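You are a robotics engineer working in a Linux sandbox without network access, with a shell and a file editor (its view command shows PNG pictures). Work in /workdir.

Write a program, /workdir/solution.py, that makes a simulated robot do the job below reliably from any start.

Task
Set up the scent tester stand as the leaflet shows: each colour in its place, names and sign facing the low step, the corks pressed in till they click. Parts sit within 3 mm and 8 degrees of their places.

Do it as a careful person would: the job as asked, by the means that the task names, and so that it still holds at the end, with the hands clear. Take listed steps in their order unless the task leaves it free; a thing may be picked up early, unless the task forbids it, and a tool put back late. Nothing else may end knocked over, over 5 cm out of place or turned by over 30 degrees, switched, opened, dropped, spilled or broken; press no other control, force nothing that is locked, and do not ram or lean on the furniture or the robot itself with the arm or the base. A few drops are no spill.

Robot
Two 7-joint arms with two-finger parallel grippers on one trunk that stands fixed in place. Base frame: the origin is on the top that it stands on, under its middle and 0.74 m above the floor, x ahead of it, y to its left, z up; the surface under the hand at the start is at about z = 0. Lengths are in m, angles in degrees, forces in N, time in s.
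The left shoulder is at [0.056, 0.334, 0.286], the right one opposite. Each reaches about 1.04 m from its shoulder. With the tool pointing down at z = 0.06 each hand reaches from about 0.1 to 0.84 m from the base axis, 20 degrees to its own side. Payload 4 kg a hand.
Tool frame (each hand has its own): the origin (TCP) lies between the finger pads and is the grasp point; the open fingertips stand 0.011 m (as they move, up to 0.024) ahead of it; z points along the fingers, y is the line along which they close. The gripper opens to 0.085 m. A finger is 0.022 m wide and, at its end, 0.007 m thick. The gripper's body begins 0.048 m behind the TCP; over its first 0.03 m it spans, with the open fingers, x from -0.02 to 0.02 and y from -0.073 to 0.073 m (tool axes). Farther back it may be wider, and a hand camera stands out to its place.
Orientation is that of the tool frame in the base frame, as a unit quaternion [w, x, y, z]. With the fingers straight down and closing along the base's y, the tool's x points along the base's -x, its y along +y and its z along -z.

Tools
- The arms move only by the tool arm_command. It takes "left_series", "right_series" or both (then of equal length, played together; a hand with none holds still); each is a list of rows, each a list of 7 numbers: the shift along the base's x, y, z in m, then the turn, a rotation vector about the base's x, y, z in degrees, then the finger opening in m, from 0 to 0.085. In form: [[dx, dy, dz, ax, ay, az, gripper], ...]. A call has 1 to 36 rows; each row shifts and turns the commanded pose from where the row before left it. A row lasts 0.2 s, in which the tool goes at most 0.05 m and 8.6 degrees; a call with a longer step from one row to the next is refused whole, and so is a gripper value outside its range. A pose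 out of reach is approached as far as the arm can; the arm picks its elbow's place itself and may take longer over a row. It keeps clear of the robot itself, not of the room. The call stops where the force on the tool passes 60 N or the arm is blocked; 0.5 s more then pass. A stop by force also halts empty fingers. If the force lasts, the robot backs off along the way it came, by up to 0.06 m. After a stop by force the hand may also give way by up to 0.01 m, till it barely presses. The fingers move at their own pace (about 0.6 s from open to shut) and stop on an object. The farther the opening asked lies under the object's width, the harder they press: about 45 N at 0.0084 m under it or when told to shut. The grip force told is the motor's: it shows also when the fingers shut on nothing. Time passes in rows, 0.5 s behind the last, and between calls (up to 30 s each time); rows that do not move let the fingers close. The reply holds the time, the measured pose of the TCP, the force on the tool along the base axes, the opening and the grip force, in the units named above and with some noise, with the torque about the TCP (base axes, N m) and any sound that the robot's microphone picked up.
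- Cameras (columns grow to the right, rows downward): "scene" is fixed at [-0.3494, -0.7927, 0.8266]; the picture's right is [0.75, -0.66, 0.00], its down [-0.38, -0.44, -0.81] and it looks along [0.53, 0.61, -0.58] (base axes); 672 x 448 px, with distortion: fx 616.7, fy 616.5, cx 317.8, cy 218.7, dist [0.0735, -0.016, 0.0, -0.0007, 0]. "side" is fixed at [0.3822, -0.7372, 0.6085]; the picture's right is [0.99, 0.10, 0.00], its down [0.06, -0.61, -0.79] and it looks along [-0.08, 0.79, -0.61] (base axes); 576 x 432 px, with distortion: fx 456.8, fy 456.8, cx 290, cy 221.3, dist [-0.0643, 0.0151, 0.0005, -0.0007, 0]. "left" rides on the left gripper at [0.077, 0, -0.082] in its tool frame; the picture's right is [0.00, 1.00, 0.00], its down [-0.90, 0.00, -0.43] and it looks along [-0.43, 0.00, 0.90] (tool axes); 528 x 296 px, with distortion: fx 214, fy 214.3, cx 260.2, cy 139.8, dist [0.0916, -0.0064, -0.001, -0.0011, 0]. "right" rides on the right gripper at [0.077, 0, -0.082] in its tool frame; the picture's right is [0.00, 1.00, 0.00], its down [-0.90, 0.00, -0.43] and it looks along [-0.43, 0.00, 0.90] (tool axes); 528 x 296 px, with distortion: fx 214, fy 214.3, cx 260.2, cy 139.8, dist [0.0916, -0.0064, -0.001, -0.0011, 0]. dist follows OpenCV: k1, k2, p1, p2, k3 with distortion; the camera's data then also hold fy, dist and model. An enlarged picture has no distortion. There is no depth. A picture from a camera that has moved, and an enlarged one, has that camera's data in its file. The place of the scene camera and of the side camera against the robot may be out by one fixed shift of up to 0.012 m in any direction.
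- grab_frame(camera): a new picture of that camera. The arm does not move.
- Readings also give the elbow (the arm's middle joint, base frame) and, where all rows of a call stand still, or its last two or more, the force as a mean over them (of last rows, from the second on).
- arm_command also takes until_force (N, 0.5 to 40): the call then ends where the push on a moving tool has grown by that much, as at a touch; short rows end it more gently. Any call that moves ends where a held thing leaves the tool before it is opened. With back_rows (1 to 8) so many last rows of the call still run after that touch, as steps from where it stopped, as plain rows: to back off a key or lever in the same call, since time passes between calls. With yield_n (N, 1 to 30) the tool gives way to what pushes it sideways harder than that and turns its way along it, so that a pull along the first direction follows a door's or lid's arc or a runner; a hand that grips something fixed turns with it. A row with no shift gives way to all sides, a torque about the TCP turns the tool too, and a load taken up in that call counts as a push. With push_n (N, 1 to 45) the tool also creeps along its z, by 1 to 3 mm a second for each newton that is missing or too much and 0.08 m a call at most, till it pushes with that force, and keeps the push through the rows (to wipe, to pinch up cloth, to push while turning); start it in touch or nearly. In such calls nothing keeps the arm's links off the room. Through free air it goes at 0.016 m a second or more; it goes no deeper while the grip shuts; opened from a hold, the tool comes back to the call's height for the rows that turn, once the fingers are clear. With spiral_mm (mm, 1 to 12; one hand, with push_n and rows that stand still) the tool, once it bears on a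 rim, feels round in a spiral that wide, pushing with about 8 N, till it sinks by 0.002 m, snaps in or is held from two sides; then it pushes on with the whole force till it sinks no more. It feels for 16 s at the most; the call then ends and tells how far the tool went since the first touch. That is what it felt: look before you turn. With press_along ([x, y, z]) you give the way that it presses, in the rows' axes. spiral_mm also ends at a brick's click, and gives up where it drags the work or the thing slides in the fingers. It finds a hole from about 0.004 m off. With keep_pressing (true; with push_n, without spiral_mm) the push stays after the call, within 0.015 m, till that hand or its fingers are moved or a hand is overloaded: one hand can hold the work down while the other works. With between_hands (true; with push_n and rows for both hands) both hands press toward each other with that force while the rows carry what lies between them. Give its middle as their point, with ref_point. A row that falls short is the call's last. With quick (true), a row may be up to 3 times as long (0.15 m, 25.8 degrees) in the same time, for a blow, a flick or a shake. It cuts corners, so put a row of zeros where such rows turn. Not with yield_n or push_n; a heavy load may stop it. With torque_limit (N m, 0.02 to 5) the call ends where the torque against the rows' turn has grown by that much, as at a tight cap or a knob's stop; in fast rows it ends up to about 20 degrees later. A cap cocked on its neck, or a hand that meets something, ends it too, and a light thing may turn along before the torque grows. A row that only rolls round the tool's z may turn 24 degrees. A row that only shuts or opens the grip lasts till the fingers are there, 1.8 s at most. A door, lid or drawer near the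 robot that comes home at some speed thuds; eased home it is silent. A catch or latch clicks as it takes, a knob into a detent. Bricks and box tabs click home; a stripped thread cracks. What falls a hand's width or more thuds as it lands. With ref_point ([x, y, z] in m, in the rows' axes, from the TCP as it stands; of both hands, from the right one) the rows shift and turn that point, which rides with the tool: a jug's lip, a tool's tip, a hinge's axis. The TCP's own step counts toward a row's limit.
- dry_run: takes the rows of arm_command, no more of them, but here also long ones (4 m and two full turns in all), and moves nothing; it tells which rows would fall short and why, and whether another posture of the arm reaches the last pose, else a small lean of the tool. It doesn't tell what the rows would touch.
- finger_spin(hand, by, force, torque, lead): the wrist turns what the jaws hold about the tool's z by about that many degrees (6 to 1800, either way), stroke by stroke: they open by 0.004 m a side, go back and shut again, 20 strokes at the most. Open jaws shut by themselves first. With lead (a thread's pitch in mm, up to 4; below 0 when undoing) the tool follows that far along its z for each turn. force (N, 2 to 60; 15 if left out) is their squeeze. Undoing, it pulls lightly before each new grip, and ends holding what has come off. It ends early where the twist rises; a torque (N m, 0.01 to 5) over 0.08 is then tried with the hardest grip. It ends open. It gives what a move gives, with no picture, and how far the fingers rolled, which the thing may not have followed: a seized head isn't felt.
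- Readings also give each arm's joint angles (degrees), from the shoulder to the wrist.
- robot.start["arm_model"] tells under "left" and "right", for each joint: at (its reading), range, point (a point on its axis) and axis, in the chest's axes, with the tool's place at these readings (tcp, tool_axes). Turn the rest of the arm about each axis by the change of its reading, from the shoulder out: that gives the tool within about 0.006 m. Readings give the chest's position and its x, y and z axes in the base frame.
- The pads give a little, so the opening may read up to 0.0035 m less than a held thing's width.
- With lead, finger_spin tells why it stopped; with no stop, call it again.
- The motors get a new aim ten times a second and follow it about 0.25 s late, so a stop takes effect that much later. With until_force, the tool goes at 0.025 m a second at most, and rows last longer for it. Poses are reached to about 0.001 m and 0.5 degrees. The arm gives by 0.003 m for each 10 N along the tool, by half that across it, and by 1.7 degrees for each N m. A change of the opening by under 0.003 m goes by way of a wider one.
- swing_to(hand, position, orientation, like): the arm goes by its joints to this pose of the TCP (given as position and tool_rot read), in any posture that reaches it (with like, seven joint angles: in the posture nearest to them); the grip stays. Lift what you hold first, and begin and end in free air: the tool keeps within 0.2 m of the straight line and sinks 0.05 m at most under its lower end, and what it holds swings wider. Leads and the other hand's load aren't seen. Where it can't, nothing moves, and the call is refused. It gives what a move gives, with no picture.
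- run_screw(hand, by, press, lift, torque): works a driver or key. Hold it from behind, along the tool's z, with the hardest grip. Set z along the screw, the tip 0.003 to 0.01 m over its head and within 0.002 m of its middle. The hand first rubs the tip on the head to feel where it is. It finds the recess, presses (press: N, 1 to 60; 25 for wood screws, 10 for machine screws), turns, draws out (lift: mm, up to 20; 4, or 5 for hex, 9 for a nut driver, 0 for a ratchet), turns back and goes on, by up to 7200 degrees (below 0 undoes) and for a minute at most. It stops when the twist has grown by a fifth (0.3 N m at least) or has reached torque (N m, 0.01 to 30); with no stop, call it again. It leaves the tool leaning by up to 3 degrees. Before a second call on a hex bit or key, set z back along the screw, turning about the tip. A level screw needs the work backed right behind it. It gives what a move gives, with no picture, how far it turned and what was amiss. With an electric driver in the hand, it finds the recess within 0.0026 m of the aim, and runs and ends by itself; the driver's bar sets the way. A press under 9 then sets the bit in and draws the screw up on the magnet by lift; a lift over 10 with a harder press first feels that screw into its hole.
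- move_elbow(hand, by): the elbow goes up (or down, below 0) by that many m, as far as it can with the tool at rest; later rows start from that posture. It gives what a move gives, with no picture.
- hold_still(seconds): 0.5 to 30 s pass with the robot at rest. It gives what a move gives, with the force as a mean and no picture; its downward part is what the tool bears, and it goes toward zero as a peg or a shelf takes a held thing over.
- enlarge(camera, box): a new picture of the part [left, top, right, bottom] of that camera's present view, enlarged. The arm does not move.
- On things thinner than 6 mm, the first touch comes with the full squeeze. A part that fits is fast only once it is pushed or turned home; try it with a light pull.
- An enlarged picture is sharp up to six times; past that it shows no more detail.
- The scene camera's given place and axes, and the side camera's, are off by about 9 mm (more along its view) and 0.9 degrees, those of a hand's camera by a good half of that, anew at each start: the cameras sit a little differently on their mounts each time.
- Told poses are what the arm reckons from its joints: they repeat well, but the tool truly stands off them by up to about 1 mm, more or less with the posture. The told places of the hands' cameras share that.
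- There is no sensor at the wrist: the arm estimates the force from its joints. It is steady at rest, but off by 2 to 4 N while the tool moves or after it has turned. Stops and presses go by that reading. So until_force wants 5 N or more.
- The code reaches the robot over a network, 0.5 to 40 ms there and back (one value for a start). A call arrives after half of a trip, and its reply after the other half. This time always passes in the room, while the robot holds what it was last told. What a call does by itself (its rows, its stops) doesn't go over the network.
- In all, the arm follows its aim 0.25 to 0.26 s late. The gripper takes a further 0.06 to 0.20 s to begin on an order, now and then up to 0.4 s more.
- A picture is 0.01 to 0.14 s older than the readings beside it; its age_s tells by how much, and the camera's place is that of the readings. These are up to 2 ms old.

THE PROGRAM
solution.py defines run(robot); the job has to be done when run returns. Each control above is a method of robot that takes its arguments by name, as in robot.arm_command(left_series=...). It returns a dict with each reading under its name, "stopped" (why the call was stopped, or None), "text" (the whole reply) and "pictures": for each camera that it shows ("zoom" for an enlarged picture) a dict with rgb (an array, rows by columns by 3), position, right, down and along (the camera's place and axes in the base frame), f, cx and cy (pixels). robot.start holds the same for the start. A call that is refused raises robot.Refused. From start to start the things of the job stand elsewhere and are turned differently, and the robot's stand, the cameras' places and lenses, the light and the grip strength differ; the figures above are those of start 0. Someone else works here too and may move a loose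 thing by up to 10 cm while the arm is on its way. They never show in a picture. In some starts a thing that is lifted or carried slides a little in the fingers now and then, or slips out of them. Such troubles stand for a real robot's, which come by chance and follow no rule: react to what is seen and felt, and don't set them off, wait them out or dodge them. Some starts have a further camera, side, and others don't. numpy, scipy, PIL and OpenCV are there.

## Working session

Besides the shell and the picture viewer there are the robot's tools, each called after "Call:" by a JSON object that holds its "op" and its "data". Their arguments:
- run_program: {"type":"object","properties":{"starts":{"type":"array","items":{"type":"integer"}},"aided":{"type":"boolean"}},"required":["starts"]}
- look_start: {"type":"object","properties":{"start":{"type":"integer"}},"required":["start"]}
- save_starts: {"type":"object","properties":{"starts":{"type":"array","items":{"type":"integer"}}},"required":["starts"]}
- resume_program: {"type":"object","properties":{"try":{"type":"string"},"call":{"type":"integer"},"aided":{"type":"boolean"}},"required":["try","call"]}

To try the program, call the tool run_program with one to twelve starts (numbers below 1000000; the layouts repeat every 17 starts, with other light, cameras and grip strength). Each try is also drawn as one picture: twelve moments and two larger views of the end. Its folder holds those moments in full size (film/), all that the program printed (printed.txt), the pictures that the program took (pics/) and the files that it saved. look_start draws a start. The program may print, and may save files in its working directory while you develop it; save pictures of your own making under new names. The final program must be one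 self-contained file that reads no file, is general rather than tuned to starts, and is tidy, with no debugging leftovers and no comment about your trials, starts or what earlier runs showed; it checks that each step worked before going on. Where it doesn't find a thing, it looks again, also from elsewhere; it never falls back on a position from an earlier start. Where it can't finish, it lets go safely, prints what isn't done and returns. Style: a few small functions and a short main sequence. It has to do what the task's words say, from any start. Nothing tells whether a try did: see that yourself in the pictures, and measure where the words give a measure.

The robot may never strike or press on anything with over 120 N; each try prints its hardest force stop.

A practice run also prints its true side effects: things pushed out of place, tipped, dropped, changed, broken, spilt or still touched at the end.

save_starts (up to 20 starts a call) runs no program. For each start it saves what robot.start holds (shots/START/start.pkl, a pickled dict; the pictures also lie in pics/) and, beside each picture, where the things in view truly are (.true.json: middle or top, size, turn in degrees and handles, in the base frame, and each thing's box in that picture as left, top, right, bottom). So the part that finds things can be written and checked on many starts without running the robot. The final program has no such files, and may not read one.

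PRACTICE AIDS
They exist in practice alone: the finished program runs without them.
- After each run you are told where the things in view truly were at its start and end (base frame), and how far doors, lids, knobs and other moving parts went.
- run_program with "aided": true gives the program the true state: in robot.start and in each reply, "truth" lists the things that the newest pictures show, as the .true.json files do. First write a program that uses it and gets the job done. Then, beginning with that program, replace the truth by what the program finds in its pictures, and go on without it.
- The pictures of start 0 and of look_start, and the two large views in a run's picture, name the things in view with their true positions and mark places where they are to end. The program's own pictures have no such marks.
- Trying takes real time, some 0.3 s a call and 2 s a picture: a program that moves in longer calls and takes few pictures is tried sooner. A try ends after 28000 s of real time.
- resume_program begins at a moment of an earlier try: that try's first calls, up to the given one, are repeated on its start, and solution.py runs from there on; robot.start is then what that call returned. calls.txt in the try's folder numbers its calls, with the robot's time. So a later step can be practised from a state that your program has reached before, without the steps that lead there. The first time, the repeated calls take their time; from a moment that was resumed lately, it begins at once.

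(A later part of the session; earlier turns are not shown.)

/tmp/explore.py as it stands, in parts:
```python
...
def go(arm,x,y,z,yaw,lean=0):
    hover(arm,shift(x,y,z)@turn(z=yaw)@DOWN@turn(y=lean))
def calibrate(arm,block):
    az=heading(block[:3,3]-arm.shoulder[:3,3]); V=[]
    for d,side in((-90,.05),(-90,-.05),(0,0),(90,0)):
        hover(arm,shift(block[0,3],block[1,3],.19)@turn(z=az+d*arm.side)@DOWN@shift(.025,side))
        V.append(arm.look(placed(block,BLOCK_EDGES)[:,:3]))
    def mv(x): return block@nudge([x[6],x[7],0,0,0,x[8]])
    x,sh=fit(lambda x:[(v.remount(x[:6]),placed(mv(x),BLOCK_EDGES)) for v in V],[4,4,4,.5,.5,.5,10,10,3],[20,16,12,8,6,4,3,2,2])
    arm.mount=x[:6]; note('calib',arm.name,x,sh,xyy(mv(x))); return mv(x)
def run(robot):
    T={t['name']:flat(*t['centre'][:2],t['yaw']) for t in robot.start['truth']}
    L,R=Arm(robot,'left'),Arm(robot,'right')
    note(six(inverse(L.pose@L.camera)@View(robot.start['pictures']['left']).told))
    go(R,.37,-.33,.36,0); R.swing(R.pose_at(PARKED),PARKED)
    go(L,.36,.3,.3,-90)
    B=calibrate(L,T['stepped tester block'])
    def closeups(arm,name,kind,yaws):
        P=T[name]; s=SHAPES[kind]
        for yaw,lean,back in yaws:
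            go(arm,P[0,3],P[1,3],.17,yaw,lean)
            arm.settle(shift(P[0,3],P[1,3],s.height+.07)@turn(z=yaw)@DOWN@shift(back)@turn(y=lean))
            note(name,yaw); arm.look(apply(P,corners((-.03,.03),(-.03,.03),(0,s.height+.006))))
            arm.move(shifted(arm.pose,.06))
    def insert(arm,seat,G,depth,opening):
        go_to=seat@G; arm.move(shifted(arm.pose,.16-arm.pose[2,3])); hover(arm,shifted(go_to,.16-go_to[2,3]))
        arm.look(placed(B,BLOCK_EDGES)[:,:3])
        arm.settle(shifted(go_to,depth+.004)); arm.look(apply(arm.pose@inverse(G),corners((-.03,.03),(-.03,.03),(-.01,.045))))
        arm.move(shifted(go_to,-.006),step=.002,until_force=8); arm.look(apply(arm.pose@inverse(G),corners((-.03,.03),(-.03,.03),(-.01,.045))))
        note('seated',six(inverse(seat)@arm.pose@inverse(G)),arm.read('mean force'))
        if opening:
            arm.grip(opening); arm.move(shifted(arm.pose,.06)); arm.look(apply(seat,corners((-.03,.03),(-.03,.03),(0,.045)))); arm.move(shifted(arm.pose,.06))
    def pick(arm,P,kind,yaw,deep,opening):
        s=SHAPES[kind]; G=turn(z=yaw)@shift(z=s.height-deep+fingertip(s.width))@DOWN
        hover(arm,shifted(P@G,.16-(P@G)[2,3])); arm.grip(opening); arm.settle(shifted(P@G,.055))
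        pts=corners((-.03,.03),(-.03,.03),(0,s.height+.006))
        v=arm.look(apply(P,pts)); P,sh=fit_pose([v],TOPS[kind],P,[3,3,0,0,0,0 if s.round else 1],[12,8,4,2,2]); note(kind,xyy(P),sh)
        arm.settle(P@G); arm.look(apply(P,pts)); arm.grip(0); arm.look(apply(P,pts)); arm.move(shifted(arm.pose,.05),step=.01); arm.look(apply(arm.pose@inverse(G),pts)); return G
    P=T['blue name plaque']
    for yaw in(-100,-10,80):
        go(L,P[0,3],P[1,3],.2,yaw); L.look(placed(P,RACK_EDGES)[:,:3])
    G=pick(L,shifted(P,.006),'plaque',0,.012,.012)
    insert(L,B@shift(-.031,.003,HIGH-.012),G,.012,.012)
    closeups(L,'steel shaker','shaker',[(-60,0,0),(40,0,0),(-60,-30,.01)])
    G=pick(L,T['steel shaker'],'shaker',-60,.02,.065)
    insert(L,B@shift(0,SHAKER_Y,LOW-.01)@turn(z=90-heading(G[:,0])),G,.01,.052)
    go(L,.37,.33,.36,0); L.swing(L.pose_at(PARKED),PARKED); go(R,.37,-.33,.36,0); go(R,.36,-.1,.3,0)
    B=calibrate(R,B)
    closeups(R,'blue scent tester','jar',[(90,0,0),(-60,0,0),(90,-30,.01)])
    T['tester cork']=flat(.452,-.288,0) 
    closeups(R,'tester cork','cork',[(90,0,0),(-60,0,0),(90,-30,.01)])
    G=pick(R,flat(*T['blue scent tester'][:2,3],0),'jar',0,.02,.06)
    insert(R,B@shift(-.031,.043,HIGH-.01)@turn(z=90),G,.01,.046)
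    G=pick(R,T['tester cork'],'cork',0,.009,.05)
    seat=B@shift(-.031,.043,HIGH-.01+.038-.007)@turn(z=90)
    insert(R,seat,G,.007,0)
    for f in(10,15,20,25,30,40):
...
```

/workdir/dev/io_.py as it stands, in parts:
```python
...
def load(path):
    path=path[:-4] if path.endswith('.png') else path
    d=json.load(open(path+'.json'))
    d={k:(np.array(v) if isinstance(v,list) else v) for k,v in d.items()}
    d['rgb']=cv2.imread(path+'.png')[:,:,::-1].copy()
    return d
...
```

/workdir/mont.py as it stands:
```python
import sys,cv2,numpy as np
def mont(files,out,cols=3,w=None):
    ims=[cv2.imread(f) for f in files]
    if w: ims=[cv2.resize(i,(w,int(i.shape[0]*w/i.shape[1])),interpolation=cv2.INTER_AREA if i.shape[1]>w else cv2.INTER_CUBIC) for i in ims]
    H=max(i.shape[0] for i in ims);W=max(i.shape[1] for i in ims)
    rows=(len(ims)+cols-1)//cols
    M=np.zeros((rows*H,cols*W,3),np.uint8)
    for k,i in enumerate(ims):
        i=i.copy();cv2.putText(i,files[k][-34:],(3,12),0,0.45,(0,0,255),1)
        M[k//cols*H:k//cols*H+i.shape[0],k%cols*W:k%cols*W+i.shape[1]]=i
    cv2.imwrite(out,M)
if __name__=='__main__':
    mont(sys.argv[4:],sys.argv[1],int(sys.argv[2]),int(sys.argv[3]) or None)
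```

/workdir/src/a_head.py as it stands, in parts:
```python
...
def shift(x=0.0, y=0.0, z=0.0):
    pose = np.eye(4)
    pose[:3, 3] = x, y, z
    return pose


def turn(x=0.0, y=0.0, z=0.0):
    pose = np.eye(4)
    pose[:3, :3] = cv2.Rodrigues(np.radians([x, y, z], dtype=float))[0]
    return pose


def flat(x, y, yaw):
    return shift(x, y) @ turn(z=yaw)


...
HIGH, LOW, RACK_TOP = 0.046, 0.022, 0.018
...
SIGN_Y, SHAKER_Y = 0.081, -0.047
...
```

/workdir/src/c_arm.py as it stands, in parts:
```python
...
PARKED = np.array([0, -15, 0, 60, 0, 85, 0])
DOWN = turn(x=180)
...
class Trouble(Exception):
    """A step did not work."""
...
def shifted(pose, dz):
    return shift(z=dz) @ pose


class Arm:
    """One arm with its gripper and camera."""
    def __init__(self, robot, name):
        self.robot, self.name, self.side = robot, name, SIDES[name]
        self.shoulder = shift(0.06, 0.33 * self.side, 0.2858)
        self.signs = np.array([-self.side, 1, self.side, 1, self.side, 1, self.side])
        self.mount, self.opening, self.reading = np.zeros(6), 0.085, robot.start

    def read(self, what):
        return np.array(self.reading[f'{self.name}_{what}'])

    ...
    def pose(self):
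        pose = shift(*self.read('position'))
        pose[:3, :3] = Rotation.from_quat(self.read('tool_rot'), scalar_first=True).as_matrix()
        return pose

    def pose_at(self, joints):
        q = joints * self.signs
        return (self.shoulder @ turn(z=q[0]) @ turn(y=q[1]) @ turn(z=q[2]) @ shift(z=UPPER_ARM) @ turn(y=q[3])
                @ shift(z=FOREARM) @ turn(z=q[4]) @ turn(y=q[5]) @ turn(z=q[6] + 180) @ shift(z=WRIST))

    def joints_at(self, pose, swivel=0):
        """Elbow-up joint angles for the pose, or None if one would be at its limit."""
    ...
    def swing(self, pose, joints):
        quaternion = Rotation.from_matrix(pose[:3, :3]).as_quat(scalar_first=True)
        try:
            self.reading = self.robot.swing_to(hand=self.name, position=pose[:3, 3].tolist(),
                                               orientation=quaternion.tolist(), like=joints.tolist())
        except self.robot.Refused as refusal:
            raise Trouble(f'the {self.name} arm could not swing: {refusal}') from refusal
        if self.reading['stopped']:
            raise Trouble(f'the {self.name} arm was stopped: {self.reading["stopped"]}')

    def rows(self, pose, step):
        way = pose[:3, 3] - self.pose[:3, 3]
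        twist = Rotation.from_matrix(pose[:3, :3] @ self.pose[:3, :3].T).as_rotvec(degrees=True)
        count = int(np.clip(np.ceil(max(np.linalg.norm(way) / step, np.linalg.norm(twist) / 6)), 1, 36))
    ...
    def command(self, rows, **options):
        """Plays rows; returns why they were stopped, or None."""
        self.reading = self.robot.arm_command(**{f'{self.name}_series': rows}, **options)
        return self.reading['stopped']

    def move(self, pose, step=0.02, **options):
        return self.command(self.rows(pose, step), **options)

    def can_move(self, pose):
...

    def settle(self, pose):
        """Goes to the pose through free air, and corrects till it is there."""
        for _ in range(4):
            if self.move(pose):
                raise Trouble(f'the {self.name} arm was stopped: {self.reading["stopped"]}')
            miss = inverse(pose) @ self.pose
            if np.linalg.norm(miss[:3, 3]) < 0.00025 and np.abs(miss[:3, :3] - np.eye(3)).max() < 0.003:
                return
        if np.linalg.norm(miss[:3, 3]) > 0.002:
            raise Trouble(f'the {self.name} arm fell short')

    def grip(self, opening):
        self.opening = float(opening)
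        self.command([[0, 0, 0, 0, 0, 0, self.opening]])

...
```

```bash
cd /workdir && cat runs/006_start0/log.txt | cut -c1-220; ls runs; cat shots/0/pics/000_scene.true.json | head -c 2500
```

```text
[-0.3   0.37  1.23  0.16 -0.04 -0.1 ]
  #1 swing_t r  t=7.6 p=[0.37, -0.3298, 0.3601] F=[0.7, 0.7, -1.2] w=0.0853 g=0.1  
  #2 swing_t r  t=9.9 p=[0.4109, -0.3301, 0.7161] F=[-0.6, 1.9, 0.3] w=0.0853 g=0.0  
  #3 swing_t l  t=14.5 p=[0.3601, 0.2998, 0.3003] F=[-0.6, 2.1, 0.6] w=0.0853 g=0.0  
  #4 swing_t l  t=17.2 p=[0.2916, 0.0488, 0.1899] F=[-0.1, 2.5, 1.8] w=0.0853 g=0.0  
  #6 enlarge l {'box': [0, 0, 426, 239]}  
  #7 swing_t l  t=19.8 p=[0.3602, -0.0232, 0.1898] F=[-0.9, 2.2, -0.4] w=0.0853 g=0.0  
  #9 enlarge l {'box': [83, 0, 509, 239]}  
  #10 swing_t l  t=25.9 p=[0.361, 0.0115, 0.1901] F=[-1.5, 0.8, 0.7] w=0.0853 g=0.0  
  #12 enlarge l {'box': [58, 0, 462, 226]}  
  #13 swing_t l  t=32.0 p=[0.3621, 0.0473, 0.1899] F=[-0.8, -0.8, 1.1] w=0.0853 g=0.0  
  #15 enlarge l {'box': [60, 0, 461, 225]}  
calib left [ 0.1021 -5.2662  3.2665 -0.0792  0.0853  0.3483  0.528   0.4402  0.0953] 0.9770897832817338 [344.44  29.47   0.   -89.9 ]
  #16 swing_t l  t=43.1 p=[0.3959, 0.3088, 0.1999] F=[-0.8, 0.9, 1.4] w=0.0853 g=0.0  
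  #18 enlarge l {'box': [88, 5, 440, 203]}  
  #19 swing_t l  t=49.4 p=[0.3961, 0.3092, 0.2001] F=[-0.2, 0.3, 1.0] w=0.0853 g=0.0  
  #21 enlarge l {'box': [137, 27, 392, 170]}  
  #22 swing_t l  t=55.6 p=[0.3964, 0.3095, 0.1997] F=[1.1, 0.3, 1.4] w=0.0853 g=0.0  
  #24 enlarge l {'box': [86, 5, 453, 210]}  
  #25 swing_t l  t=66.7 p=[0.3958, 0.3093, 0.16] F=[0.8, 1.5, 0.2] w=0.0853 g=0.1  
  #26 arm_com l  t=68.4 p=[0.3959, 0.3093, 0.16] F=[1.4, 0.7, 0.7] w=0.0116 g=0.0  
  #27 arm_com l  t=69.5 p=[0.3953, 0.3091, 0.1076] F=[-0.3, 1.8, 1.8] w=0.0116 g=0.1  
  #28 arm_com l  t=70.2 p=[0.3964, 0.3082, 0.1065] F=[-2.2, 0.5, 0.8] w=0.0116 g=0.1  
  #29 arm_com l  t=70.9 p=[0.3961, 0.3095, 0.1073] F=[0.0, -0.5, -0.2] w=0.0116 g=0.1  
  #30 arm_com l  t=71.6 p=[0.396, 0.3085, 0.1075] F=[-0.1, 0.5, 0.6] w=0.0116 g=0.0  
  #32 enlarge l {'box': [168, 94, 353, 198]}  
plaque [ 396.38  308.9     6.   -106.26] 0.9090909090909091
  #33 arm_com l  t=73.8 p=[0.3966, 0.3093, 0.0518] F=[-0.6, 0.7, 1.1] w=0.0116 g=0.1  
  #34 arm_com l  t=74.5 p=[0.396, 0.3084, 0.0519] F=[-0.1, 1.7, 0.8] w=0.0116 g=0.0  
  #35 arm_com l  t=75.2 p=[0.3967, 0.3092, 0.0521] F=[1.0, 0.3, 1.1] w=0.0116 g=0.3  
  #36 arm_com l  t=76.0 p=[0.3968, 0.3093, 0.052] F=[0.3, 0.6, -0.2] w=0.0116 g=0.1  
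  #38 enlarge l {'box': [132, 119, 389, 263]}  
  #39 arm_com l  t=77.9 p=[0.3961, 0.3085, 0.052] F=[1.9, 1.5, 1.0] w=0.0048 g=41.9  
  #41 enlarge l {'box': [132, 120, 388, 264]}  
  #42 arm_com l  t=80.7 p=[0.3962, 0.3084, 0.1021] F=[-1.9, 0.3, 0.3] w=0.0048 g=42.1  
  #44 enlarge l {'box': [132, 119, 388, 263]}  
  #45 arm_com l  t=82.8 p=[0.3965, 0.3087, 0.1599] F=[1.2, 0.9, 0.0] w=0.0048 g=42.2  
  #46 swing_t l  t=86.3 p=[0.347, 0.0598, 0.1593] F=[0.5, 1.0, 1.1] w=0.0048 g=41.8  
  #48 enlarge l {'box': [57, 0, 445, 217]}  
  #49 arm_com l  t=88.7 p=[0.3475, 0.0609, 0.0961] F=[-0.6, 0.9, 1.0] w=0.0048 g=42.3  
  #50 arm_com l  t=89.4 p=[0.3475, 0.061, 0.0966] F=[-0.6, 0.8, 1.1] w=0.0048 g=41.9  
  #51 arm_com l  t=90.1 p=[0.3466, 0.0602, 0.0957] F=[-2.4, 1.8, 1.3] w=0.0048 g=42.1  
  #52 arm_com l  t=90.8 p=[0.3483, 0.0599, 0.0964] F=[0.6, -0.2, 1.9] w=0.0048 g=41.9  
  #54 enlarge l {'box': [119, 113, 402, 272]}  
  #55 arm_com l {'until_force': 8} t=94.7 p=[0.3472, 0.0608, 0.0818] F=[-0.8, -2.1, 0.3] w=0.0048 g=42.5 STOP stopped in row 11 (left hand): the force on the tool changed by as much as was asked; the commanded pose now l
  #57 enlarge l {'box': [119, 113, 401, 272]}  
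seated [ 0.1  -0.02  1.71  0.08 -0.4   0.31] [-0.85 -1.97  0.29]
  #58 arm_com l  t=96.6 p=[0.3473, 0.0606, 0.0818] F=[-0.7, 0.3, -2.7] w=0.012 g=0.2  
  #59 arm_com l  t=97.7 p=[0.3473, 0.0603, 0.1425] F=[0.4, -1.4, -3.3] w=0.012 g=0.1  
  #61 enlarge l {'box': [167, 93, 353, 197]}  
  #62 arm_com l  t=99.9 p=[0.3472, 0.0606, 0.2022] F=[0.2, -0.2, -2.6] w=0.012 g=0.0  
Traceback (most recent call last):
  File "solution.py", line 538, in run
    _run(p)
    ~~~~^^^
  File "solution.py", line 484, in run
    closeups(L,'steel shaker','shaker',[(-60,0,0),(40,0,0),(-60,-30,.01)])
    ~~~~~~~~^^^^^^^^^^^^^^^^^^^^^^^^^^^^^^^^^^^^^^^^^^^^^^^^^^^^^^^^^^^^^^
  File "solution.py", line 461, in closeups
    go(arm,P[0,3],P[1,3],.17,yaw,lean)
    ~~^^^^^^^^^^^^^^^^^^^^^^^^^^^^^^^^
  File "solution.py", line 442, in go
    hover(arm,shift(x,y,z)@turn(z=yaw)@DOWN@turn(y=lean))
    ~~~~~^^^^^^^^^^^^^^^^^^^^^^^^^^^^^^^^^^^^^^^^^^^^^^^^
  File "solution.py", line 440, in hover
    arm.swing(pose,arm.joints_at(pose))
    ~~~~~~~~~^^^^^^^^^^^^^^^^^^^^^^^^^^
  File "solution.py", line 380, in swing
    orientation=quaternion.tolist(), like=joints.tolist())
                                          ^^^^^^^^^^^^^
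AttributeError: 'NoneType' object has no attribute 'tolist'

002_start1
003_start1
004_start0
005_start0
005_start11
005_start5
006_start0
{"time_s": 0.0, "things": [{"name": "stepped tester block", "centre": [0.344, 0.03, 0.023], "size": [0.256, 0.188, 0.046], "yaw": -90.0, "tilt": 0, "foot_top_z": [0.0, 0.046], "box": [237, 172, 380, 250]}, {"name": "red scent tester", "centre": [0.132, -0.232, 0.019], "size": [0.038, 0.038, 0.038], "yaw": 7.0, "tilt": 0, "foot_top_z": [0.0, 0.038]}, {"name": "red name plaque", "centre": [0.327, 0.266, 0.023], "size": [0.044, 0.005, 0.034], "yaw": -106.0, "tilt": 0, "foot_top_z": [0.006, 0.04], "box": [232, 168, 240, 186]}, {"name": "blue scent tester", "centre": [0.433, -0.348, 0.019], "size": [0.038, 0.038, 0.038], "yaw": 1.0, "tilt": 0, "foot_top_z": [0.0, 0.038], "box": [464, 276, 488, 304]}, {"name": "blue name plaque", "centre": [0.396, 0.309, 0.023], "size": [0.044, 0.005, 0.034], "yaw": -106.0, "tilt": 0, "foot_top_z": [0.006, 0.04], "box": [244, 152, 253, 169]}, {"name": "green scent tester", "centre": [0.367, -0.213, 0.019], "size": [0.038, 0.038, 0.038], "yaw": 103.0, "tilt": 0, "foot_top_z": [0.0, 0.038], "box": [387, 257, 408, 284]}, {"name": "green name plaque", "centre": [0.36, 0.382, 0.023], "size": [0.044, 0.005, 0.034], "yaw": -106.0, "tilt": 0, "foot_top_z": [0.006, 0.04], "box": [215, 146, 223, 163]}, {"name": "yellow scent tester", "centre": [0.153, -0.075, 0.019], "size": [0.038, 0.038, 0.038], "yaw": -146.0, "tilt": 0, "foot_top_z": [0.0, 0.038], "box": [257, 270, 278, 299]}, {"name": "yellow name plaque", "centre": [0.38, 0.251, 0.023], "size": [0.044, 0.005, 0.034], "yaw": -106.0, "tilt": 0, "foot_top_z": [0.006, 0.04], "box": [253, 163, 262, 180]}, {"name": "black scent tester", "centre": [0.166, -0.335, 0.019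], "size": [0.038, 0.038, 0.038], "yaw": -105.0, "tilt": 0, "foot_top_z": [0.0, 0.038], "box": [359, 343, 383, 376]}, {"name": "black name plaque", "centre": [0.343, 0.324, 0.023], "size": [0.044, 0.005, 0.034], "yaw": -106.0, "tilt": 0, "foot_top_z": [0.006, 0.04], "box": [223, 157, 232, 174]}, {"name": "purple scent tester", "centre": [0.432, -0.159, 0.019], "size": [0.038, 0.038, 0.038], "yaw": -146.0, "tilt": 0, "foot_top_z": [0.0, 0.038], "box": [390, 231, 410, 256]}, {"name": "purple name plaque", "centre": [0.413, 0.367, 0.023], "size": [0.044, 0.005, 0.034], "yaw": -106.0, "tilt": 0, "foot_top_z": [0.006, 0.04], "box": [236, 141, 244, 158]}, {"name": "tester sign", "centre": [0.449, 0.294, 0.051], "size": [0.15, 0.005, 0.09], "yaw": -106.0, "tilt": 0, "foot_top_z": [0.006, 0.096], "box": [256, 118, 282, 174]}, {"name":
```

View /workdir/start0/pics/000_scene.png

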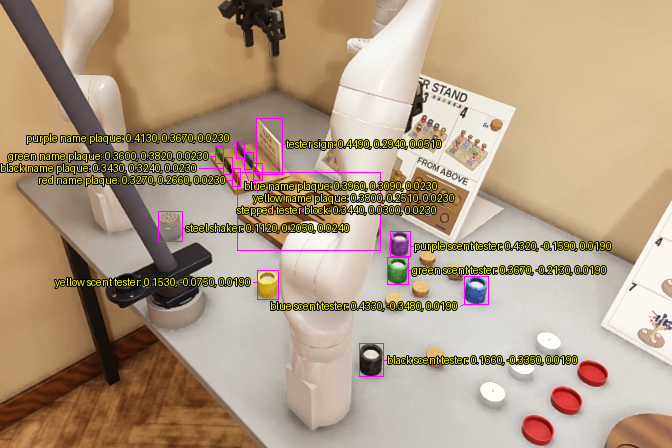

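```bash
cd /workdir && python3 - <<'E'
import pickle,numpy as np
st,rec=pickle.load(open('runs/006_start0/rec.pkl','rb'))
cmd=None
for i,(n,kw,r) in enumerate(rec):
    if i<24: continue
    if n=='swing_to': cmd=np.array(kw['position'])
    if n=='arm_command':
        cmd=cmd+np.array(kw['left_series'])[:,:3].sum(0)
    if 'left_position' in r:
        print(i+1,n,r['time'],np.round((np.array(r['left_position'])-cmd)*1000,2), np.round(np.array(kw['left_series'])[:,:3].sum(0)*1000,2) if n=='arm_command' else '', r['left_tool_rot'])
print(rec[54][2]['text'])
print(rec[26][2]['text'])
E
```

```text
25 swing_to 66.7 [-0.2  0.3  0. ]  [0.003, -0.603, 0.798, 0.0]
26 arm_command 68.4 [-0.1  0.3  0. ] [0. 0. 0.] [0.003, -0.603, 0.798, 0.0]
27 arm_command 69.5 [-0.8   0.4   0.51] [  0.1   -0.3  -52.91] [-0.002, -0.603, 0.798, -0.002]
28 arm_command 70.2 [-0.4  -0.4  -0.08] [ 0.7  -0.1  -0.51] [-0.003, -0.598, 0.801, 0.003]
29 arm_command 70.9 [-0.3   0.1   0.12] [-0.4   0.8   0.59] [0.002, -0.602, 0.799, 0.0]
30 arm_command 71.6 [-0.3  -0.4   0.53] [-0.1  -0.5  -0.21] [0.002, -0.602, 0.799, 0.0]
31 hold_still 72.7 [-0.1   0.    0.43]  [0.002, -0.602, 0.799, 0.0]
33 arm_command 73.8 [0.12 0.4  0.14] [  0.18   0.   -55.31] [-0.002, -0.603, 0.798, -0.001]
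34 arm_command 74.5 [-0.26 -0.1  -0.05] [-0.22 -0.4   0.29] [-0.001, -0.598, 0.801, -0.002]
35 arm_command 75.2 [ 0.05  0.2  -0.05] [0.38 0.5  0.19] [0.002, -0.599, 0.801, 0.004]
36 arm_command 76.0 [ 0.47  0.6  -0.14] [-0.32 -0.3  -0.01] [-0.002, -0.602, 0.798, -0.002]
37 hold_still 77.0 [ 0.37  0.5  -0.14]  [-0.002, -0.602, 0.798, -0.002]
39 arm_command 77.9 [-0.23 -0.2  -0.14] [0. 0. 0.] [-0.002, -0.602, 0.798, -0.002]
40 hold_still 78.9 [-0.23 -0.2  -0.14]  [-0.002, -0.602, 0.798, -0.002]
42 arm_command 80.7 [-0.13 -0.3  -0.04] [ 0.  0. 50.] [-0.001, -0.602, 0.798, -0.002]
43 hold_still 81.7 [-0.03 -0.3   0.16]  [-0.002, -0.602, 0.798, -0.002]
45 arm_command 82.8 [ 0.17 -0.    0.06] [ 0.   0.  57.7] [-0.001, -0.602, 0.798, -0.002]
46 swing_to 86.3 [-0.39 -0.68 -0.7 ]  [0.0, -0.707, 0.708, -0.001]
47 hold_still 87.3 [-0.09 -0.38 -0.5 ]  [0.0, 0.707, -0.707, 0.001]
49 arm_command 88.7 [ 0.02  0.05 -0.49] [  0.09   0.38 -63.41] [-0.001, -0.707, 0.707, 0.0]
50 arm_command 89.4 [0.13 0.57 0.02] [-0.11 -0.42 -0.01] [-0.001, -0.707, 0.707, 0.0]
51 arm_command 90.1 [-0.65  0.29 -0.38] [-0.11 -0.52 -0.51] [-0.003, 0.71, -0.705, -0.002]
52 arm_command 90.8 [ 0.26 -0.28 -0.07] [0.79 0.28 0.39] [-0.002, -0.706, 0.708, 0.001]
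53 hold_still 91.8 [ 0.46 -0.08 -0.07]  [-0.002, -0.706, 0.708, 0.001]
55 arm_command 94.7 [0.27 0.24 7.64] [ -1.11   0.38 -22.31] [0.002, 0.71, -0.705, 0.003]
56 hold_still 95.7 [0.37 0.14 7.64]  [0.002, 0.71, -0.705, 0.003]
58 arm_command 96.6 [0.37 0.04 7.64] [0. 0. 0.] [-0.003, 0.71, -0.705, 0.003]
59 arm_command 97.7 [ 0.37 -0.26  8.34] [ 0.  0. 60.] [-0.003, 0.71, -0.705, 0.004]
60 hold_still 98.7 [-0.03 -0.26  7.64]  [-0.003, 0.71, -0.705, 0.003]
62 arm_command 99.9 [0.27 0.04 8.04] [ 0.  0. 60.] [-0.003, 0.71, -0.705, 0.004]
time: 94.7
left_position: [0.3472, 0.0608, 0.0818]
left_tool_rot: [0.002, 0.71, -0.705, 0.003]
left_contact_force: [-0.8, -2.1, 0.3]
left_ft_torque: [0.4, 0.01, -0.12]
left_width: 0.0048
left_grasp_force: 42.5
left_joint angles: [42.0, 30.3, -1.1, 114.8, 0.7, 34.5, 46.1]
left_elbow: [0.221, 0.1919, 0.649]
right_position: [0.411, -0.33, 0.7156]
right_tool_rot: [0.0, 0.907, -0.001, 0.42]
right_contact_force: [-2.1, 0.5, 0.3]
right_ft_torque: [-0.27, -0.17, -0.1]
right_width: 0.0853
right_grasp_force: 0.0
right_joint angles: [1.3, -14.7, 0.8, 59.6, 0.6, 85.4, -0.3]
right_elbow: [-0.0472, -0.338, 0.693]
left joints allow a turn about the tool's z of: [190.0, -290.0]
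chest position: [-0.0002, -0.0001, 0.2856]
chest axes: [[1.0, 0.0, 0.0], [0.0, 1.0, 0.0], [0.0, 0.0, 1.0]]
stopped in row 11 (left hand): the force on the tool changed by as much as was asked; the commanded pose now lies on the row's line, as far along as the tool got
time: 69.5
left_position: [0.3953, 0.3091, 0.1076]
left_tool_rot: [-0.002, -0.603, 0.798, -0.002]
left_contact_force: [-0.3, 1.8, 1.8]
left_ft_torque: [-0.03, 0.2, -0.06]
left_width: 0.0116
left_grasp_force: 0.1
left_joint angles: [1.8, 22.2, -1.7, 123.3, 0.7, 34.7, 102.0]
left_elbow: [0.2189, 0.3311, 0.6761]
right_position: [0.4109, -0.33, 0.7157]
right_tool_rot: [0.0, 0.907, -0.001, 0.42]
right_contact_force: [-2.0, 1.7, 0.6]
right_ft_torque: [-0.3, -0.19, -0.39]
right_width: 0.0853
right_grasp_force: 0.1
right_joint angles: [1.3, -14.7, 0.8, 59.6, 0.6, 85.4, -0.3]
right_elbow: [-0.0472, -0.338, 0.693]
left joints allow a turn about the tool's z of: [150.0, -350.0]
chest position: [-0.0002, -0.0001, 0.2856]
chest axes: [[1.0, 0.0, 0.0], [0.0, 1.0, 0.0], [0.0, 0.0, 1.0]]
```

```bash
cd /workdir && python3 - <<'E'
import re
s=open('src/c_arm.py').read()
s=s.replace("""        self.mount, self.opening, self.reading = np.zeros(6), 0.085, robot.start
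""","""        self.mount, self.opening, self.reading = np.zeros(6), 0.085, robot.start
        self.aim = self.pose
""")
s=s.replace("""        if self.reading['stopped']:
            raise Trouble(f'the {self.name} arm was stopped: {self.reading["stopped"]}')

    def rows(self, pose, step):
        way = pose[:3, 3] - self.pose[:3, 3]
        twist = Rotation.from_matrix(pose[:3, :3] @ self.pose[:3, :3].T).as_rotvec(degrees=True)""","""        self.aim = self.pose if self.reading['stopped'] else pose
        if self.reading['stopped']:
            raise Trouble(f'the {self.name} arm was stopped: {self.reading["stopped"]}')

    def rows(self, pose, step):
        way = pose[:3, 3] - self.aim[:3, 3]
        twist = Rotation.from_matrix(pose[:3, :3] @ self.aim[:3, :3].T).as_rotvec(degrees=True)""")
s=s.replace("""        return self.command(self.rows(pose, step), **options)
""","""        stopped = self.command(self.rows(pose, step), **options)
        way = pose[:3, 3] - self.aim[:3, 3]
        left = (pose[:3, 3] - self.pose[:3, 3]) @ way / (way @ way + 1e-12) if stopped else 0
        self.aim = shift(*-left * way) @ pose
        return stopped
""")
a=s.index("    def settle(");b=s.index("    def grip(")
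s=s[:a]+'''    def settle(self, pose):
        """Goes to the pose through free air."""
        if self.move(pose):
            raise Trouble(f'the {self.name} arm was stopped: {self.reading["stopped"]}')
        if np.linalg.norm(pose[:3, 3] - self.pose[:3, 3]) > 0.003:
            raise Trouble(f'the {self.name} arm fell short')

'''+s[b:]
open('src/c_arm.py','w').write(s)
e=open('/tmp/explore.py').read()
a=e.index("    go(R,.37,-.33,.36,0); R.swing"); b=e.index("    def closeups")
e=e[:a]+"    go(L,.37,.33,.36,0); L.swing(L.pose_at(PARKED),PARKED); go(R,.36,-.1,.3,0)\n    B=calibrate(R,T['stepped tester block'])\n"+e[b:]
a=e.index("    P=T['blue name plaque']"); b=e.index("    closeups(R,'blue scent")
e=e[:a]+"""    closeups(R,'steel shaker','shaker',[(90,0,0),(170,0,0),(90,-30,.01)])
    G=pick(R,flat(*T['steel shaker'][:2,3],90),'shaker',0,.02,.065)
    insert(R,B@shift(0,SHAKER_Y,LOW-.01)@turn(z=90),G,.01,.052)
"""+e[b:]
e=e.replace("shifted(arm.pose,.06)","shifted(arm.aim,.06)").replace("shifted(arm.pose,.16-arm.pose[2,3])","shifted(arm.aim,.16-arm.aim[2,3])").replace("shifted(arm.pose,.05)","shifted(arm.aim,.05)")
open('dev/explore1.py','w').write(e)
E
cat src/a_head.py src/b_vision.py src/c_arm.py dev/explore1.py dev/tail.py > solution.py; python3 - <<'E'
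import pickle,sys
sys.path.insert(0,'/workdir')
exec(open('/workdir/src/a_head.py').read()+open('/workdir/src/b_vision.py').read()+open('/workdir/src/c_arm.py').read())
class Rb: start=pickle.load(open('/workdir/shots/0/start.pkl','rb'))
R=Arm(Rb,'right')
for yaw,lean in((90,0),(170,0),(90,-30),(0,0)):
    print(yaw,lean,R.joints_at(shift(.112,.205,.17)@turn(z=yaw)@DOWN@turn(y=lean)))
E
```

```text
90 0 [ 8.44485025e+01  3.74896297e+01 -6.94414223e-17  7.89909969e+01
  7.80238418e-15  6.35193735e+01  5.55149753e+00]
170 0 [ 8.44485025e+01  3.74896297e+01 -4.71372348e-16  7.89909969e+01
  6.08028451e-16  6.35193735e+01  8.55514975e+01]
90 -30 None
0 0 [ 8.44485025e+01  3.74896297e+01  2.20092237e-16  7.89909969e+01
  7.58362574e-16  6.35193735e+01 -8.44485025e+01]
```

```bash
cd /workdir && sed -i "s/\[(90,0,0),(170,0,0),(90,-30,.01)\]/[(90,0,0),(20,0,0)]/" dev/explore1.py && cat src/a_head.py src/b_vision.py src/c_arm.py dev/explore1.py dev/tail.py > solution.py
```

```text
(no output)
```

Call:
{"op": "run_program", "data": {"starts": [0], "aided": true}}

```text
start 0: the program crashed; ended at 42 s after 16 calls; force stops 0; side effects: none; picture: runs/007_start0/film.png
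truly, at the start (base frame, m): stepped tester block middle [0.344, 0.03, 0.023], turned -90.0 degrees; red scent tester middle [0.132, -0.232, 0.019], turned 7.0 degrees; red name plaque middle [0.327, 0.266, 0.023], turned -106.0 degrees; blue scent tester middle [0.433, -0.348, 0.019], turned 1.0 degrees; blue name plaque middle [0.396, 0.309, 0.023], turned -106.0 degrees; green scent tester middle [0.367, -0.213, 0.019], turned 103.0 degrees; green name plaque middle [0.36, 0.382, 0.023], turned -106.0 degrees; yellow scent tester middle [0.153, -0.075, 0.019], turned -146.0 degrees; yellow name plaque middle [0.38, 0.251, 0.023], turned -106.0 degrees; black scent tester middle [0.166, -0.335, 0.019], turned -105.0 degrees; black name plaque middle [0.343, 0.324, 0.023], turned -106.0 degrees; purple scent tester middle [0.432, -0.159, 0.019], turned -146.0 degrees; purple name plaque middle [0.413, 0.367, 0.023], turned -106.0 degrees; tester sign middle [0.449, 0.294, 0.051], turned -106.0 degrees; steel shaker middle [0.112, 0.205, 0.024], turned -23.0 degrees; tester cork middle [0.224, -0.162, 0.01], turned -127.0 degrees
truly, at the end (base frame, m): stepped tester block middle [0.344, 0.03, 0.023], turned -90.0 degrees; red scent tester middle [0.132, -0.232, 0.019], turned 7.0 degrees; red name plaque middle [0.327, 0.266, 0.023], turned -106.0 degrees; blue scent tester middle [0.433, -0.348, 0.019], turned 1.0 degrees; blue name plaque middle [0.396, 0.309, 0.023], turned -106.0 degrees; green scent tester middle [0.367, -0.213, 0.019], turned 103.0 degrees; green name plaque middle [0.36, 0.382, 0.023], turned -106.0 degrees; yellow scent tester middle [0.153, -0.075, 0.019], turned -146.0 degrees; yellow name plaque middle [0.38, 0.251, 0.023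], turned -106.0 degrees; black scent tester middle [0.166, -0.335, 0.019], turned -105.0 degrees; black name plaque middle [0.343, 0.324, 0.023], turned -106.0 degrees; purple scent tester middle [0.432, -0.159, 0.019], turned -146.0 degrees; purple name plaque middle [0.413, 0.367, 0.023], turned -106.0 degrees; tester sign middle [0.449, 0.294, 0.051], turned -106.0 degrees; steel shaker middle [0.112, 0.205, 0.024], turned -23.0 degrees; tester cork middle [0.224, -0.162, 0.01], turned -127.0 degrees
Traceback (most recent call last):
  File "solution.py", line 380, in swing
    self.reading = self.robot.swing_to(hand=self.name, position=pose[:3, 3].tolist(),
                   ~~~~~~~~~~~~~~~~~~~^^^^^^^^^^^^^^^^^^^^^^^^^^^^^^^^^^^^^^^^^^^^^^^
  File "solution.py", line 514, in call
    r = getattr(s.r, name)(**kw)
Refused: it found no way there; nothing moved

The above exception was the direct cause of the following exception:

Traceback (most recent call last):
  File "solution.py", line 532, in run
    _run(p)
    ~~~~^^^
  File "solution.py", line 480, in run
    closeups(R,'steel shaker','shaker',[(90,0,0),(20,0,0)])
    ~~~~~~~~^^^^^^^^^^^^^^^^^^^^^^^^^^^^^^^^^^^^^^^^^^^^^^^
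  File "solution.py", line 462, in closeups
    go(arm,P[0,3],P[1,3],.17,yaw,lean)
    ~~^^^^^^^^^^^^^^^^^^^^^^^^^^^^^^^^
  File "solution.py", line 444, in go
    hover(arm,shift(x,y,z)@turn(z=yaw)@DOWN@turn(y=lean))
    ~~~~~^^^^^^^^^^^^^^^^^^^^^^^^^^^^^^^^^^^^^^^^^^^^^^^^
  File "solution.py", line 442, in hover
    arm.swing(pose,arm.joints_at(pose))
    ~~~~~~~~~^^^^^^^^^^^^^^^^^^^^^^^^^^
  File "solution.py", line 383, in swing
    raise Trouble(f'the {self.name} arm could not swing: {refusal}') from refusal
<run_path>.Trouble: the right arm could not swing: it found no way there; nothing moved
```

```bash
cd /workdir && sed -i "s/\[(90,0,0),(20,0,0)\]/[(0,0,0),(-50,0,0)]/; s/flat(\*T\['steel shaker'\]\[:2,3\],90)/flat(*T['steel shaker'][:2,3],-10)/" dev/explore1.py && cat src/a_head.py src/b_vision.py src/c_arm.py dev/explore1.py dev/tail.py > solution.py
```

```text
(no output)
```

Call:
{"op": "run_program", "data": {"starts": [0], "aided": true}}

```text
start 0: the program ran to its end; ended at 220 s after 159 calls; force stops 0; side effects: none; picture: runs/008_start0/film.png
truly, at the start (base frame, m): stepped tester block middle [0.344, 0.03, 0.023], turned -90.0 degrees; red scent tester middle [0.132, -0.232, 0.019], turned 7.0 degrees; red name plaque middle [0.327, 0.266, 0.023], turned -106.0 degrees; blue scent tester middle [0.433, -0.348, 0.019], turned 1.0 degrees; blue name plaque middle [0.396, 0.309, 0.023], turned -106.0 degrees; green scent tester middle [0.367, -0.213, 0.019], turned 103.0 degrees; green name plaque middle [0.36, 0.382, 0.023], turned -106.0 degrees; yellow scent tester middle [0.153, -0.075, 0.019], turned -146.0 degrees; yellow name plaque middle [0.38, 0.251, 0.023], turned -106.0 degrees; black scent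 tester middle [0.166, -0.335, 0.019], turned -105.0 degrees; black name plaque middle [0.343, 0.324, 0.023], turned -106.0 degrees; purple scent tester middle [0.432, -0.159, 0.019], turned -146.0 degrees; purple name plaque middle [0.413, 0.367, 0.023], turned -106.0 degrees; tester sign middle [0.449, 0.294, 0.051], turned -106.0 degrees; steel shaker middle [0.112, 0.205, 0.024], turned -23.0 degrees; tester cork middle [0.224, -0.162, 0.01], turned -127.0 degrees
truly, at the end (base frame, m): stepped tester block middle [0.344, 0.03, 0.023], turned -90.0 degrees; red scent tester middle [0.132, -0.232, 0.019], turned 7.0 degrees; red name plaque middle [0.327, 0.266, 0.023], turned -106.0 degrees; blue scent tester middle [0.388, 0.062, 0.055], turned 1.0 degrees; blue name plaque middle [0.396, 0.309, 0.023], turned -106.0 degrees; green scent tester middle [0.367, -0.213, 0.019], turned 103.0 degrees; green name plaque middle [0.36, 0.382, 0.023], turned -106.0 degrees; yellow scent tester middle [0.153, -0.075, 0.019], turned -146.0 degrees; yellow name plaque middle [0.38, 0.251, 0.023], turned -106.0 degrees; black scent tester middle [0.166, -0.335, 0.019], turned -105.0 degrees; black name plaque middle [0.343, 0.324, 0.023], turned -106.0 degrees; purple scent tester middle [0.432, -0.159, 0.019], turned -146.0 degrees; purple name plaque middle [0.413, 0.367, 0.023], turned -106.0 degrees; tester sign middle [0.449, 0.294, 0.051], turned -106.0 degrees; steel shaker middle [0.296, 0.03, 0.036], turned -12.0 degrees; tester cork middle [0.224, -0.162, 0.01], turned -127.0 degrees
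```

```bash
cd /workdir && sed -n '14,200p' runs/008_start0/log.txt | grep -v enlarge | cut -c1-260; ls runs/008_start0/pics | wc -l; python3 mont.py /tmp/m.png 4 440 $(ls runs/008_start0/pics/*zoom.png | sed -n '5,24p')
```

```text
  #16 swing_t r  t=44.6 p=[0.1116, 0.205, 0.1696] F=[0.7, 0.6, -0.5] w=0.0853 g=0.0  
  #17 arm_com r  t=45.8 p=[0.1117, 0.205, 0.1179] F=[0.8, 0.5, -0.8] w=0.0853 g=0.1  
steel shaker 0
  #20 arm_com r  t=47.9 p=[0.1121, 0.2051, 0.1788] F=[-1.4, 0.8, -2.2] w=0.0853 g=0.0  
  #21 swing_t r  t=51.1 p=[0.1118, 0.2048, 0.1695] F=[-0.6, 1.1, 1.9] w=0.0853 g=0.1  
  #22 arm_com r  t=52.2 p=[0.1123, 0.205, 0.1179] F=[-1.5, 0.0, 1.2] w=0.0853 g=0.0  
steel shaker -50
  #25 arm_com r  t=54.4 p=[0.1122, 0.2047, 0.1784] F=[-0.5, 0.7, -0.8] w=0.0853 g=0.1  
  #26 swing_t r  t=57.1 p=[0.1119, 0.2047, 0.1601] F=[-0.5, 0.7, 0.4] w=0.0853 g=0.0  
  #27 arm_com r  t=58.0 p=[0.1119, 0.2047, 0.1601] F=[-0.5, 0.9, 0.1] w=0.0652 g=0.1  
  #28 arm_com r  t=59.1 p=[0.1119, 0.205, 0.1044] F=[-0.3, 1.5, -0.5] w=0.0652 g=0.0  
shaker [113.29 203.81   0.   -10.  ] 0.40625
  #31 arm_com r  t=61.3 p=[0.1132, 0.2032, 0.0495] F=[-0.3, 1.9, -0.1] w=0.0652 g=0.0  
  #34 arm_com r  t=63.9 p=[0.1129, 0.2032, 0.0503] F=[-0.3, 2.0, -0.1] w=0.0436 g=44.6  
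  #37 arm_com r  t=66.5 p=[0.1129, 0.2037, 0.1] F=[-0.9, -0.3, -2.2] w=0.0436 g=44.3  
  #40 arm_com r  t=68.8 p=[0.1131, 0.2036, 0.1601] F=[-1.2, 0.4, -1.7] w=0.0436 g=44.5  
  #41 swing_t r  t=71.4 p=[0.2973, 0.0289, 0.1601] F=[0.0, 1.7, -1.3] w=0.0436 g=44.8  
  #44 arm_com r  t=74.0 p=[0.2966, 0.029, 0.0758] F=[-0.4, 0.8, -1.2] w=0.0436 g=44.8  
  #47 arm_com r {'until_force': 8} t=77.5 p=[0.2974, 0.0292, 0.0622] F=[1.1, -0.1, 1.8] w=0.0436 g=45.1 STOP stopped in row 10 (right hand): the force on the tool changed by as much as was asked; the commanded pose now lies on the row's line, as far along as t
seated [ 0.66  0.71  0.39  0.23 -0.34 -0.31] [1.68 0.73 0.93]
  #50 arm_com r  t=79.5 p=[0.297, 0.0283, 0.0624] F=[1.0, -0.7, -1.2] w=0.052 g=0.0  
  #51 arm_com r  t=80.6 p=[0.297, 0.0281, 0.1225] F=[0.9, -0.9, -0.4] w=0.052 g=0.1  
  #54 arm_com r  t=82.7 p=[0.2971, 0.0278, 0.1826] F=[0.1, -1.4, -0.3] w=0.052 g=0.0  
  #55 swing_t r  t=91.0 p=[0.4331, -0.3477, 0.17] F=[0.8, 0.0, 0.4] w=0.052 g=0.0  
  #56 arm_com r  t=92.3 p=[0.4328, -0.3482, 0.1077] F=[1.2, -0.1, 2.3] w=0.052 g=0.0  
blue scent tester 90
  #59 arm_com r  t=94.4 p=[0.4328, -0.3477, 0.1682] F=[0.5, -0.6, 0.5] w=0.052 g=0.1  
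  #60 swing_t r  t=102.6 p=[0.4328, -0.3481, 0.17] F=[-0.3, -1.7, 0.7] w=0.052 g=0.0  
  #61 arm_com r  t=103.9 p=[0.4332, -0.3482, 0.1078] F=[1.3, 0.0, 1.2] w=0.052 g=0.1  
blue scent tester -60
  #64 arm_com r  t=106.1 p=[0.433, -0.3482, 0.168] F=[0.0, 0.0, 0.4] w=0.052 g=0.0  
  #65 swing_t r  t=112.0 p=[0.4325, -0.3477, 0.1702] F=[0.5, -1.1, 0.9] w=0.052 g=0.0  
  #66 arm_com r  t=113.4 p=[0.4332, -0.3384, 0.1078] F=[1.4, -0.4, 2.3] w=0.052 g=0.1  
blue scent tester 90
  #69 arm_com r  t=115.5 p=[0.4326, -0.338, 0.1682] F=[0.5, -0.9, -0.8] w=0.052 g=0.0  
  #70 swing_t r  t=118.1 p=[0.4524, -0.2877, 0.1703] F=[0.2, -2.9, -0.5] w=0.052 g=0.1  
  #71 arm_com r  t=119.6 p=[0.4521, -0.2883, 0.0888] F=[0.4, 0.3, 2.6] w=0.052 g=0.0  
tester cork 90
  #74 arm_com r  t=121.9 p=[0.4523, -0.2878, 0.149] F=[0.5, 0.9, 1.0] w=0.052 g=0.1  
  #75 swing_t r  t=130.1 p=[0.452, -0.2882, 0.1703] F=[-0.6, -1.0, 1.6] w=0.052 g=0.0  
  #76 arm_com r  t=131.7 p=[0.4521, -0.2883, 0.0888] F=[-0.7, -0.6, 2.0] w=0.052 g=0.0  
tester cork -60
  #79 arm_com r  t=134.0 p=[0.4521, -0.2879, 0.1497] F=[-0.8, -0.7, -0.7] w=0.052 g=0.0  
  #80 swing_t r  t=140.3 p=[0.4524, -0.288, 0.1696] F=[0.1, -0.8, -0.3] w=0.052 g=0.0  
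  #81 arm_com r  t=141.8 p=[0.4518, -0.2779, 0.0887] F=[1.0, -2.1, 0.2] w=0.052 g=0.0  
tester cork 90
  #84 arm_com r  t=144.2 p=[0.4525, -0.2779, 0.1496] F=[0.5, 0.2, -1.4] w=0.052 g=0.0  
  #85 swing_t r  t=146.9 p=[0.4327, -0.3485, 0.1596] F=[-0.6, -0.1, 0.3] w=0.052 g=0.0  
  #86 arm_com r  t=147.8 p=[0.4327, -0.3485, 0.1596] F=[-0.7, 0.4, -0.1] w=0.06 g=0.1  
  #87 arm_com r  t=149.2 p=[0.4335, -0.3486, 0.0952] F=[0.8, -1.0, 0.7] w=0.06 g=0.2  
jar [ 432.42 -348.89    0.      0.  ] 0.65625
  #90 arm_com r  t=151.3 p=[0.432, -0.3488, 0.0405] F=[0.9, 1.3, 1.6] w=0.06 g=0.1  
  #93 arm_com r  t=153.5 p=[0.4322, -0.3487, 0.041] F=[0.1, 1.0, 0.9] w=0.038 g=44.9  
  #96 arm_com r  t=156.0 p=[0.4323, -0.3494, 0.0908] F=[0.3, -0.8, -2.1] w=0.038 g=44.7  
  #99 arm_com r  t=158.4 p=[0.4324, -0.3486, 0.1603] F=[0.0, 1.5, 0.3] w=0.038 g=45.2  
  #100 swing_t r  t=161.7 p=[0.387, 0.06, 0.1594] F=[1.8, -1.2, 0.8] w=0.038 g=45.0  
  #103 arm_com r  t=164.1 p=[0.3871, 0.06, 0.0907] F=[-0.6, 0.9, -0.2] w=0.038 g=44.9  
  #106 arm_com r {'until_force': 8} t=167.9 p=[0.3869, 0.0599, 0.0772] F=[0.0, -0.5, 2.2] w=0.038 g=45.0 STOP stopped in row 11 (right hand): the force on the tool changed by as much as was asked; the commanded pose now lies on the row's line, as far along as 
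seated [-0.1   0.35  0.5   0.23 -0.    0.15] [ 0.11 -0.23  1.86]
  #109 arm_com r  t=169.9 p=[0.3869, 0.0599, 0.0771] F=[0.3, 0.1, 1.3] w=0.0456 g=0.0  
  #110 arm_com r  t=171.2 p=[0.3867, 0.0597, 0.1367] F=[1.4, -1.0, -0.6] w=0.0456 g=0.0  
  #113 arm_com r  t=173.3 p=[0.3864, 0.0596, 0.1975] F=[0.5, -0.5, -0.4] w=0.0456 g=0.1  
  #114 swing_t r  t=176.3 p=[0.4518, -0.2877, 0.1603] F=[1.0, -1.4, 0.8] w=0.0456 g=0.1  
  #115 arm_com r  t=177.2 p=[0.4519, -0.2876, 0.1603] F=[0.7, -1.8, 0.6] w=0.0496 g=0.2  
  #116 arm_com r  t=178.5 p=[0.4515, -0.2881, 0.0882] F=[0.9, -0.9, 1.1] w=0.0496 g=0.1  
cork [ 452.56 -286.93    0.      0.  ] 1.0
  #119 arm_com r  t=180.7 p=[0.4528, -0.2869, 0.0332] F=[0.2, -0.8, 0.2] w=0.0496 g=0.1  
  #122 arm_com r  t=182.8 p=[0.4529, -0.2869, 0.0336] F=[0.1, -1.0, 0.2] w=0.032 g=44.0  
  #125 arm_com r  t=185.4 p=[0.4528, -0.2869, 0.084] F=[0.5, -1.7, -0.5] w=0.032 g=44.9  
  #128 arm_com r  t=187.7 p=[0.4522, -0.287, 0.161] F=[1.3, -1.5, -1.3] w=0.032 g=44.7  
  #129 swing_t r  t=190.6 p=[0.387, 0.0598, 0.1601] F=[2.6, -2.4, -0.5] w=0.032 g=44.8  
  #132 arm_com r  t=192.8 p=[0.3871, 0.0598, 0.1108] F=[0.6, -0.3, 2.8] w=0.032 g=44.5  
  #135 arm_com r {'until_force': 8} t=196.4 p=[0.3873, 0.0601, 0.1001] F=[-1.4, 0.3, -1.4] w=0.032 g=45.2 STOP stopped in row 9 (right hand): the force on the tool changed by as much as was asked; the commanded pose now lies on the row's line, as far along as 
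seated [ 0.33  0.32 -0.12 -0.11  0.11  0.15] [-1.7   0.19 -1.65]
  #138 arm_com r {'push_n': 10} t=199.5 p=[0.3876, 0.0604, 0.1] F=[-2.8, -2.5, 10.3] w=0.032 g=44.2  
.2378, -0.1299, 0.61]
right joints allow a turn about the tool's z of: [170.0, -270.0]
chest position: [-0.0002, -0.0001, 0.2856]
chest axes: [[1.0, 0.0, 0.0002], [0.0, 1.0, 0.0], [-0.0002, 0.0, 1.0]]
pressed 10 [ 0.6   0.69 -0.32  0.    0.    0.15]
  #141 arm_com r {'push_n': 15} t=202.7 p=[0.3882, 0.0608, 0.1004] F=[-3.1, -2.8, 15.2] w=0.032 g=44.7  
.2378, -0.1299, 0.61]
right joints allow a turn about the tool's z of: [170.0, -270.0]
chest position: [-0.0003, -0.0001, 0.2856]
chest axes: [[1.0, 0.0, 0.0002], [0.0, 1.0, 0.0], [-0.0002, 0.0, 1.0]]
pressed 15 [ 1.27  1.15  0.08  0.11 -0.11  0.15]
  #144 arm_com r {'push_n': 20} t=205.8 p=[0.3883, 0.0612, 0.1003] F=[-4.0, -4.4, 19.1] w=0.032 g=44.7  
.2378, -0.1299, 0.61]
right joints allow a turn about the tool's z of: [170.0, -270.0]
chest position: [-0.0003, -0.0001, 0.2856]
chest axes: [[1.0, 0.0, 0.0003], [0.0, 1.0, 0.0], [-0.0003, 0.0, 1.0]]
pressed 20 [ 1.43  1.62 -0.02  0.23 -0.23  0.15]
  #147 arm_com r {'push_n': 25} t=209.0 p=[0.3881, 0.0613, 0.0988] F=[-5.0, -5.5, 23.5] w=0.032 g=44.3  
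-0.1299, 0.61]
right joints allow a turn about the tool's z of: [170.0, -270.0]
chest position: [-0.0003, -0.0001, 0.2856]
chest axes: [[1.0, 0.0, 0.0003], [0.0, 1.0, 0.0001], [-0.0003, -0.0001, 1.0]]
pressed 25 [ 1.23  1.72 -1.52  0.23 -0.23  0.15]
  #150 arm_com r {'push_n': 30} t=212.2 p=[0.3889, 0.0616, 0.0967] F=[-5.5, -6.6, 29.4] w=0.0316 g=44.7  
.1279, 0.6089]
right joints allow a turn about the tool's z of: [170.0, -270.0]
chest position: [-0.0003, -0.0001, 0.2856]
chest axes: [[1.0, 0.0, 0.0004], [0.0, 1.0, 0.0001], [-0.0004, -0.0001, 1.0]]
pressed 30 [ 2.03  1.95 -3.62  0.11 -0.23  0.15]
  #153 arm_com r {'push_n': 40} t=215.3 p=[0.389, 0.0617, 0.0965] F=[-8.0, -9.4, 39.9] w=0.0316 g=44.8  
.1279, 0.6089]
right joints allow a turn about the tool's z of: [170.0, -270.0]
chest position: [-0.0003, -0.0001, 0.2856]
chest axes: [[1.0, 0.0, 0.0005], [0.0, 1.0, 0.0001], [-0.0005, -0.0001, 1.0]]
pressed 40 [ 2.13  2.05 -3.82  0.11 -0.23  0.15]
  #156 arm_com r  t=218.2 p=[0.3891, 0.0616, 0.0969] F=[-0.2, -0.8, -1.6] w=0.0452 g=0.1  {'heard': 'pop'}
  #157 arm_com r  t=219.3 p=[0.389, 0.0616, 0.1299] F=[0.9, -1.8, -0.8] w=0.0452 g=0.0  
92
```

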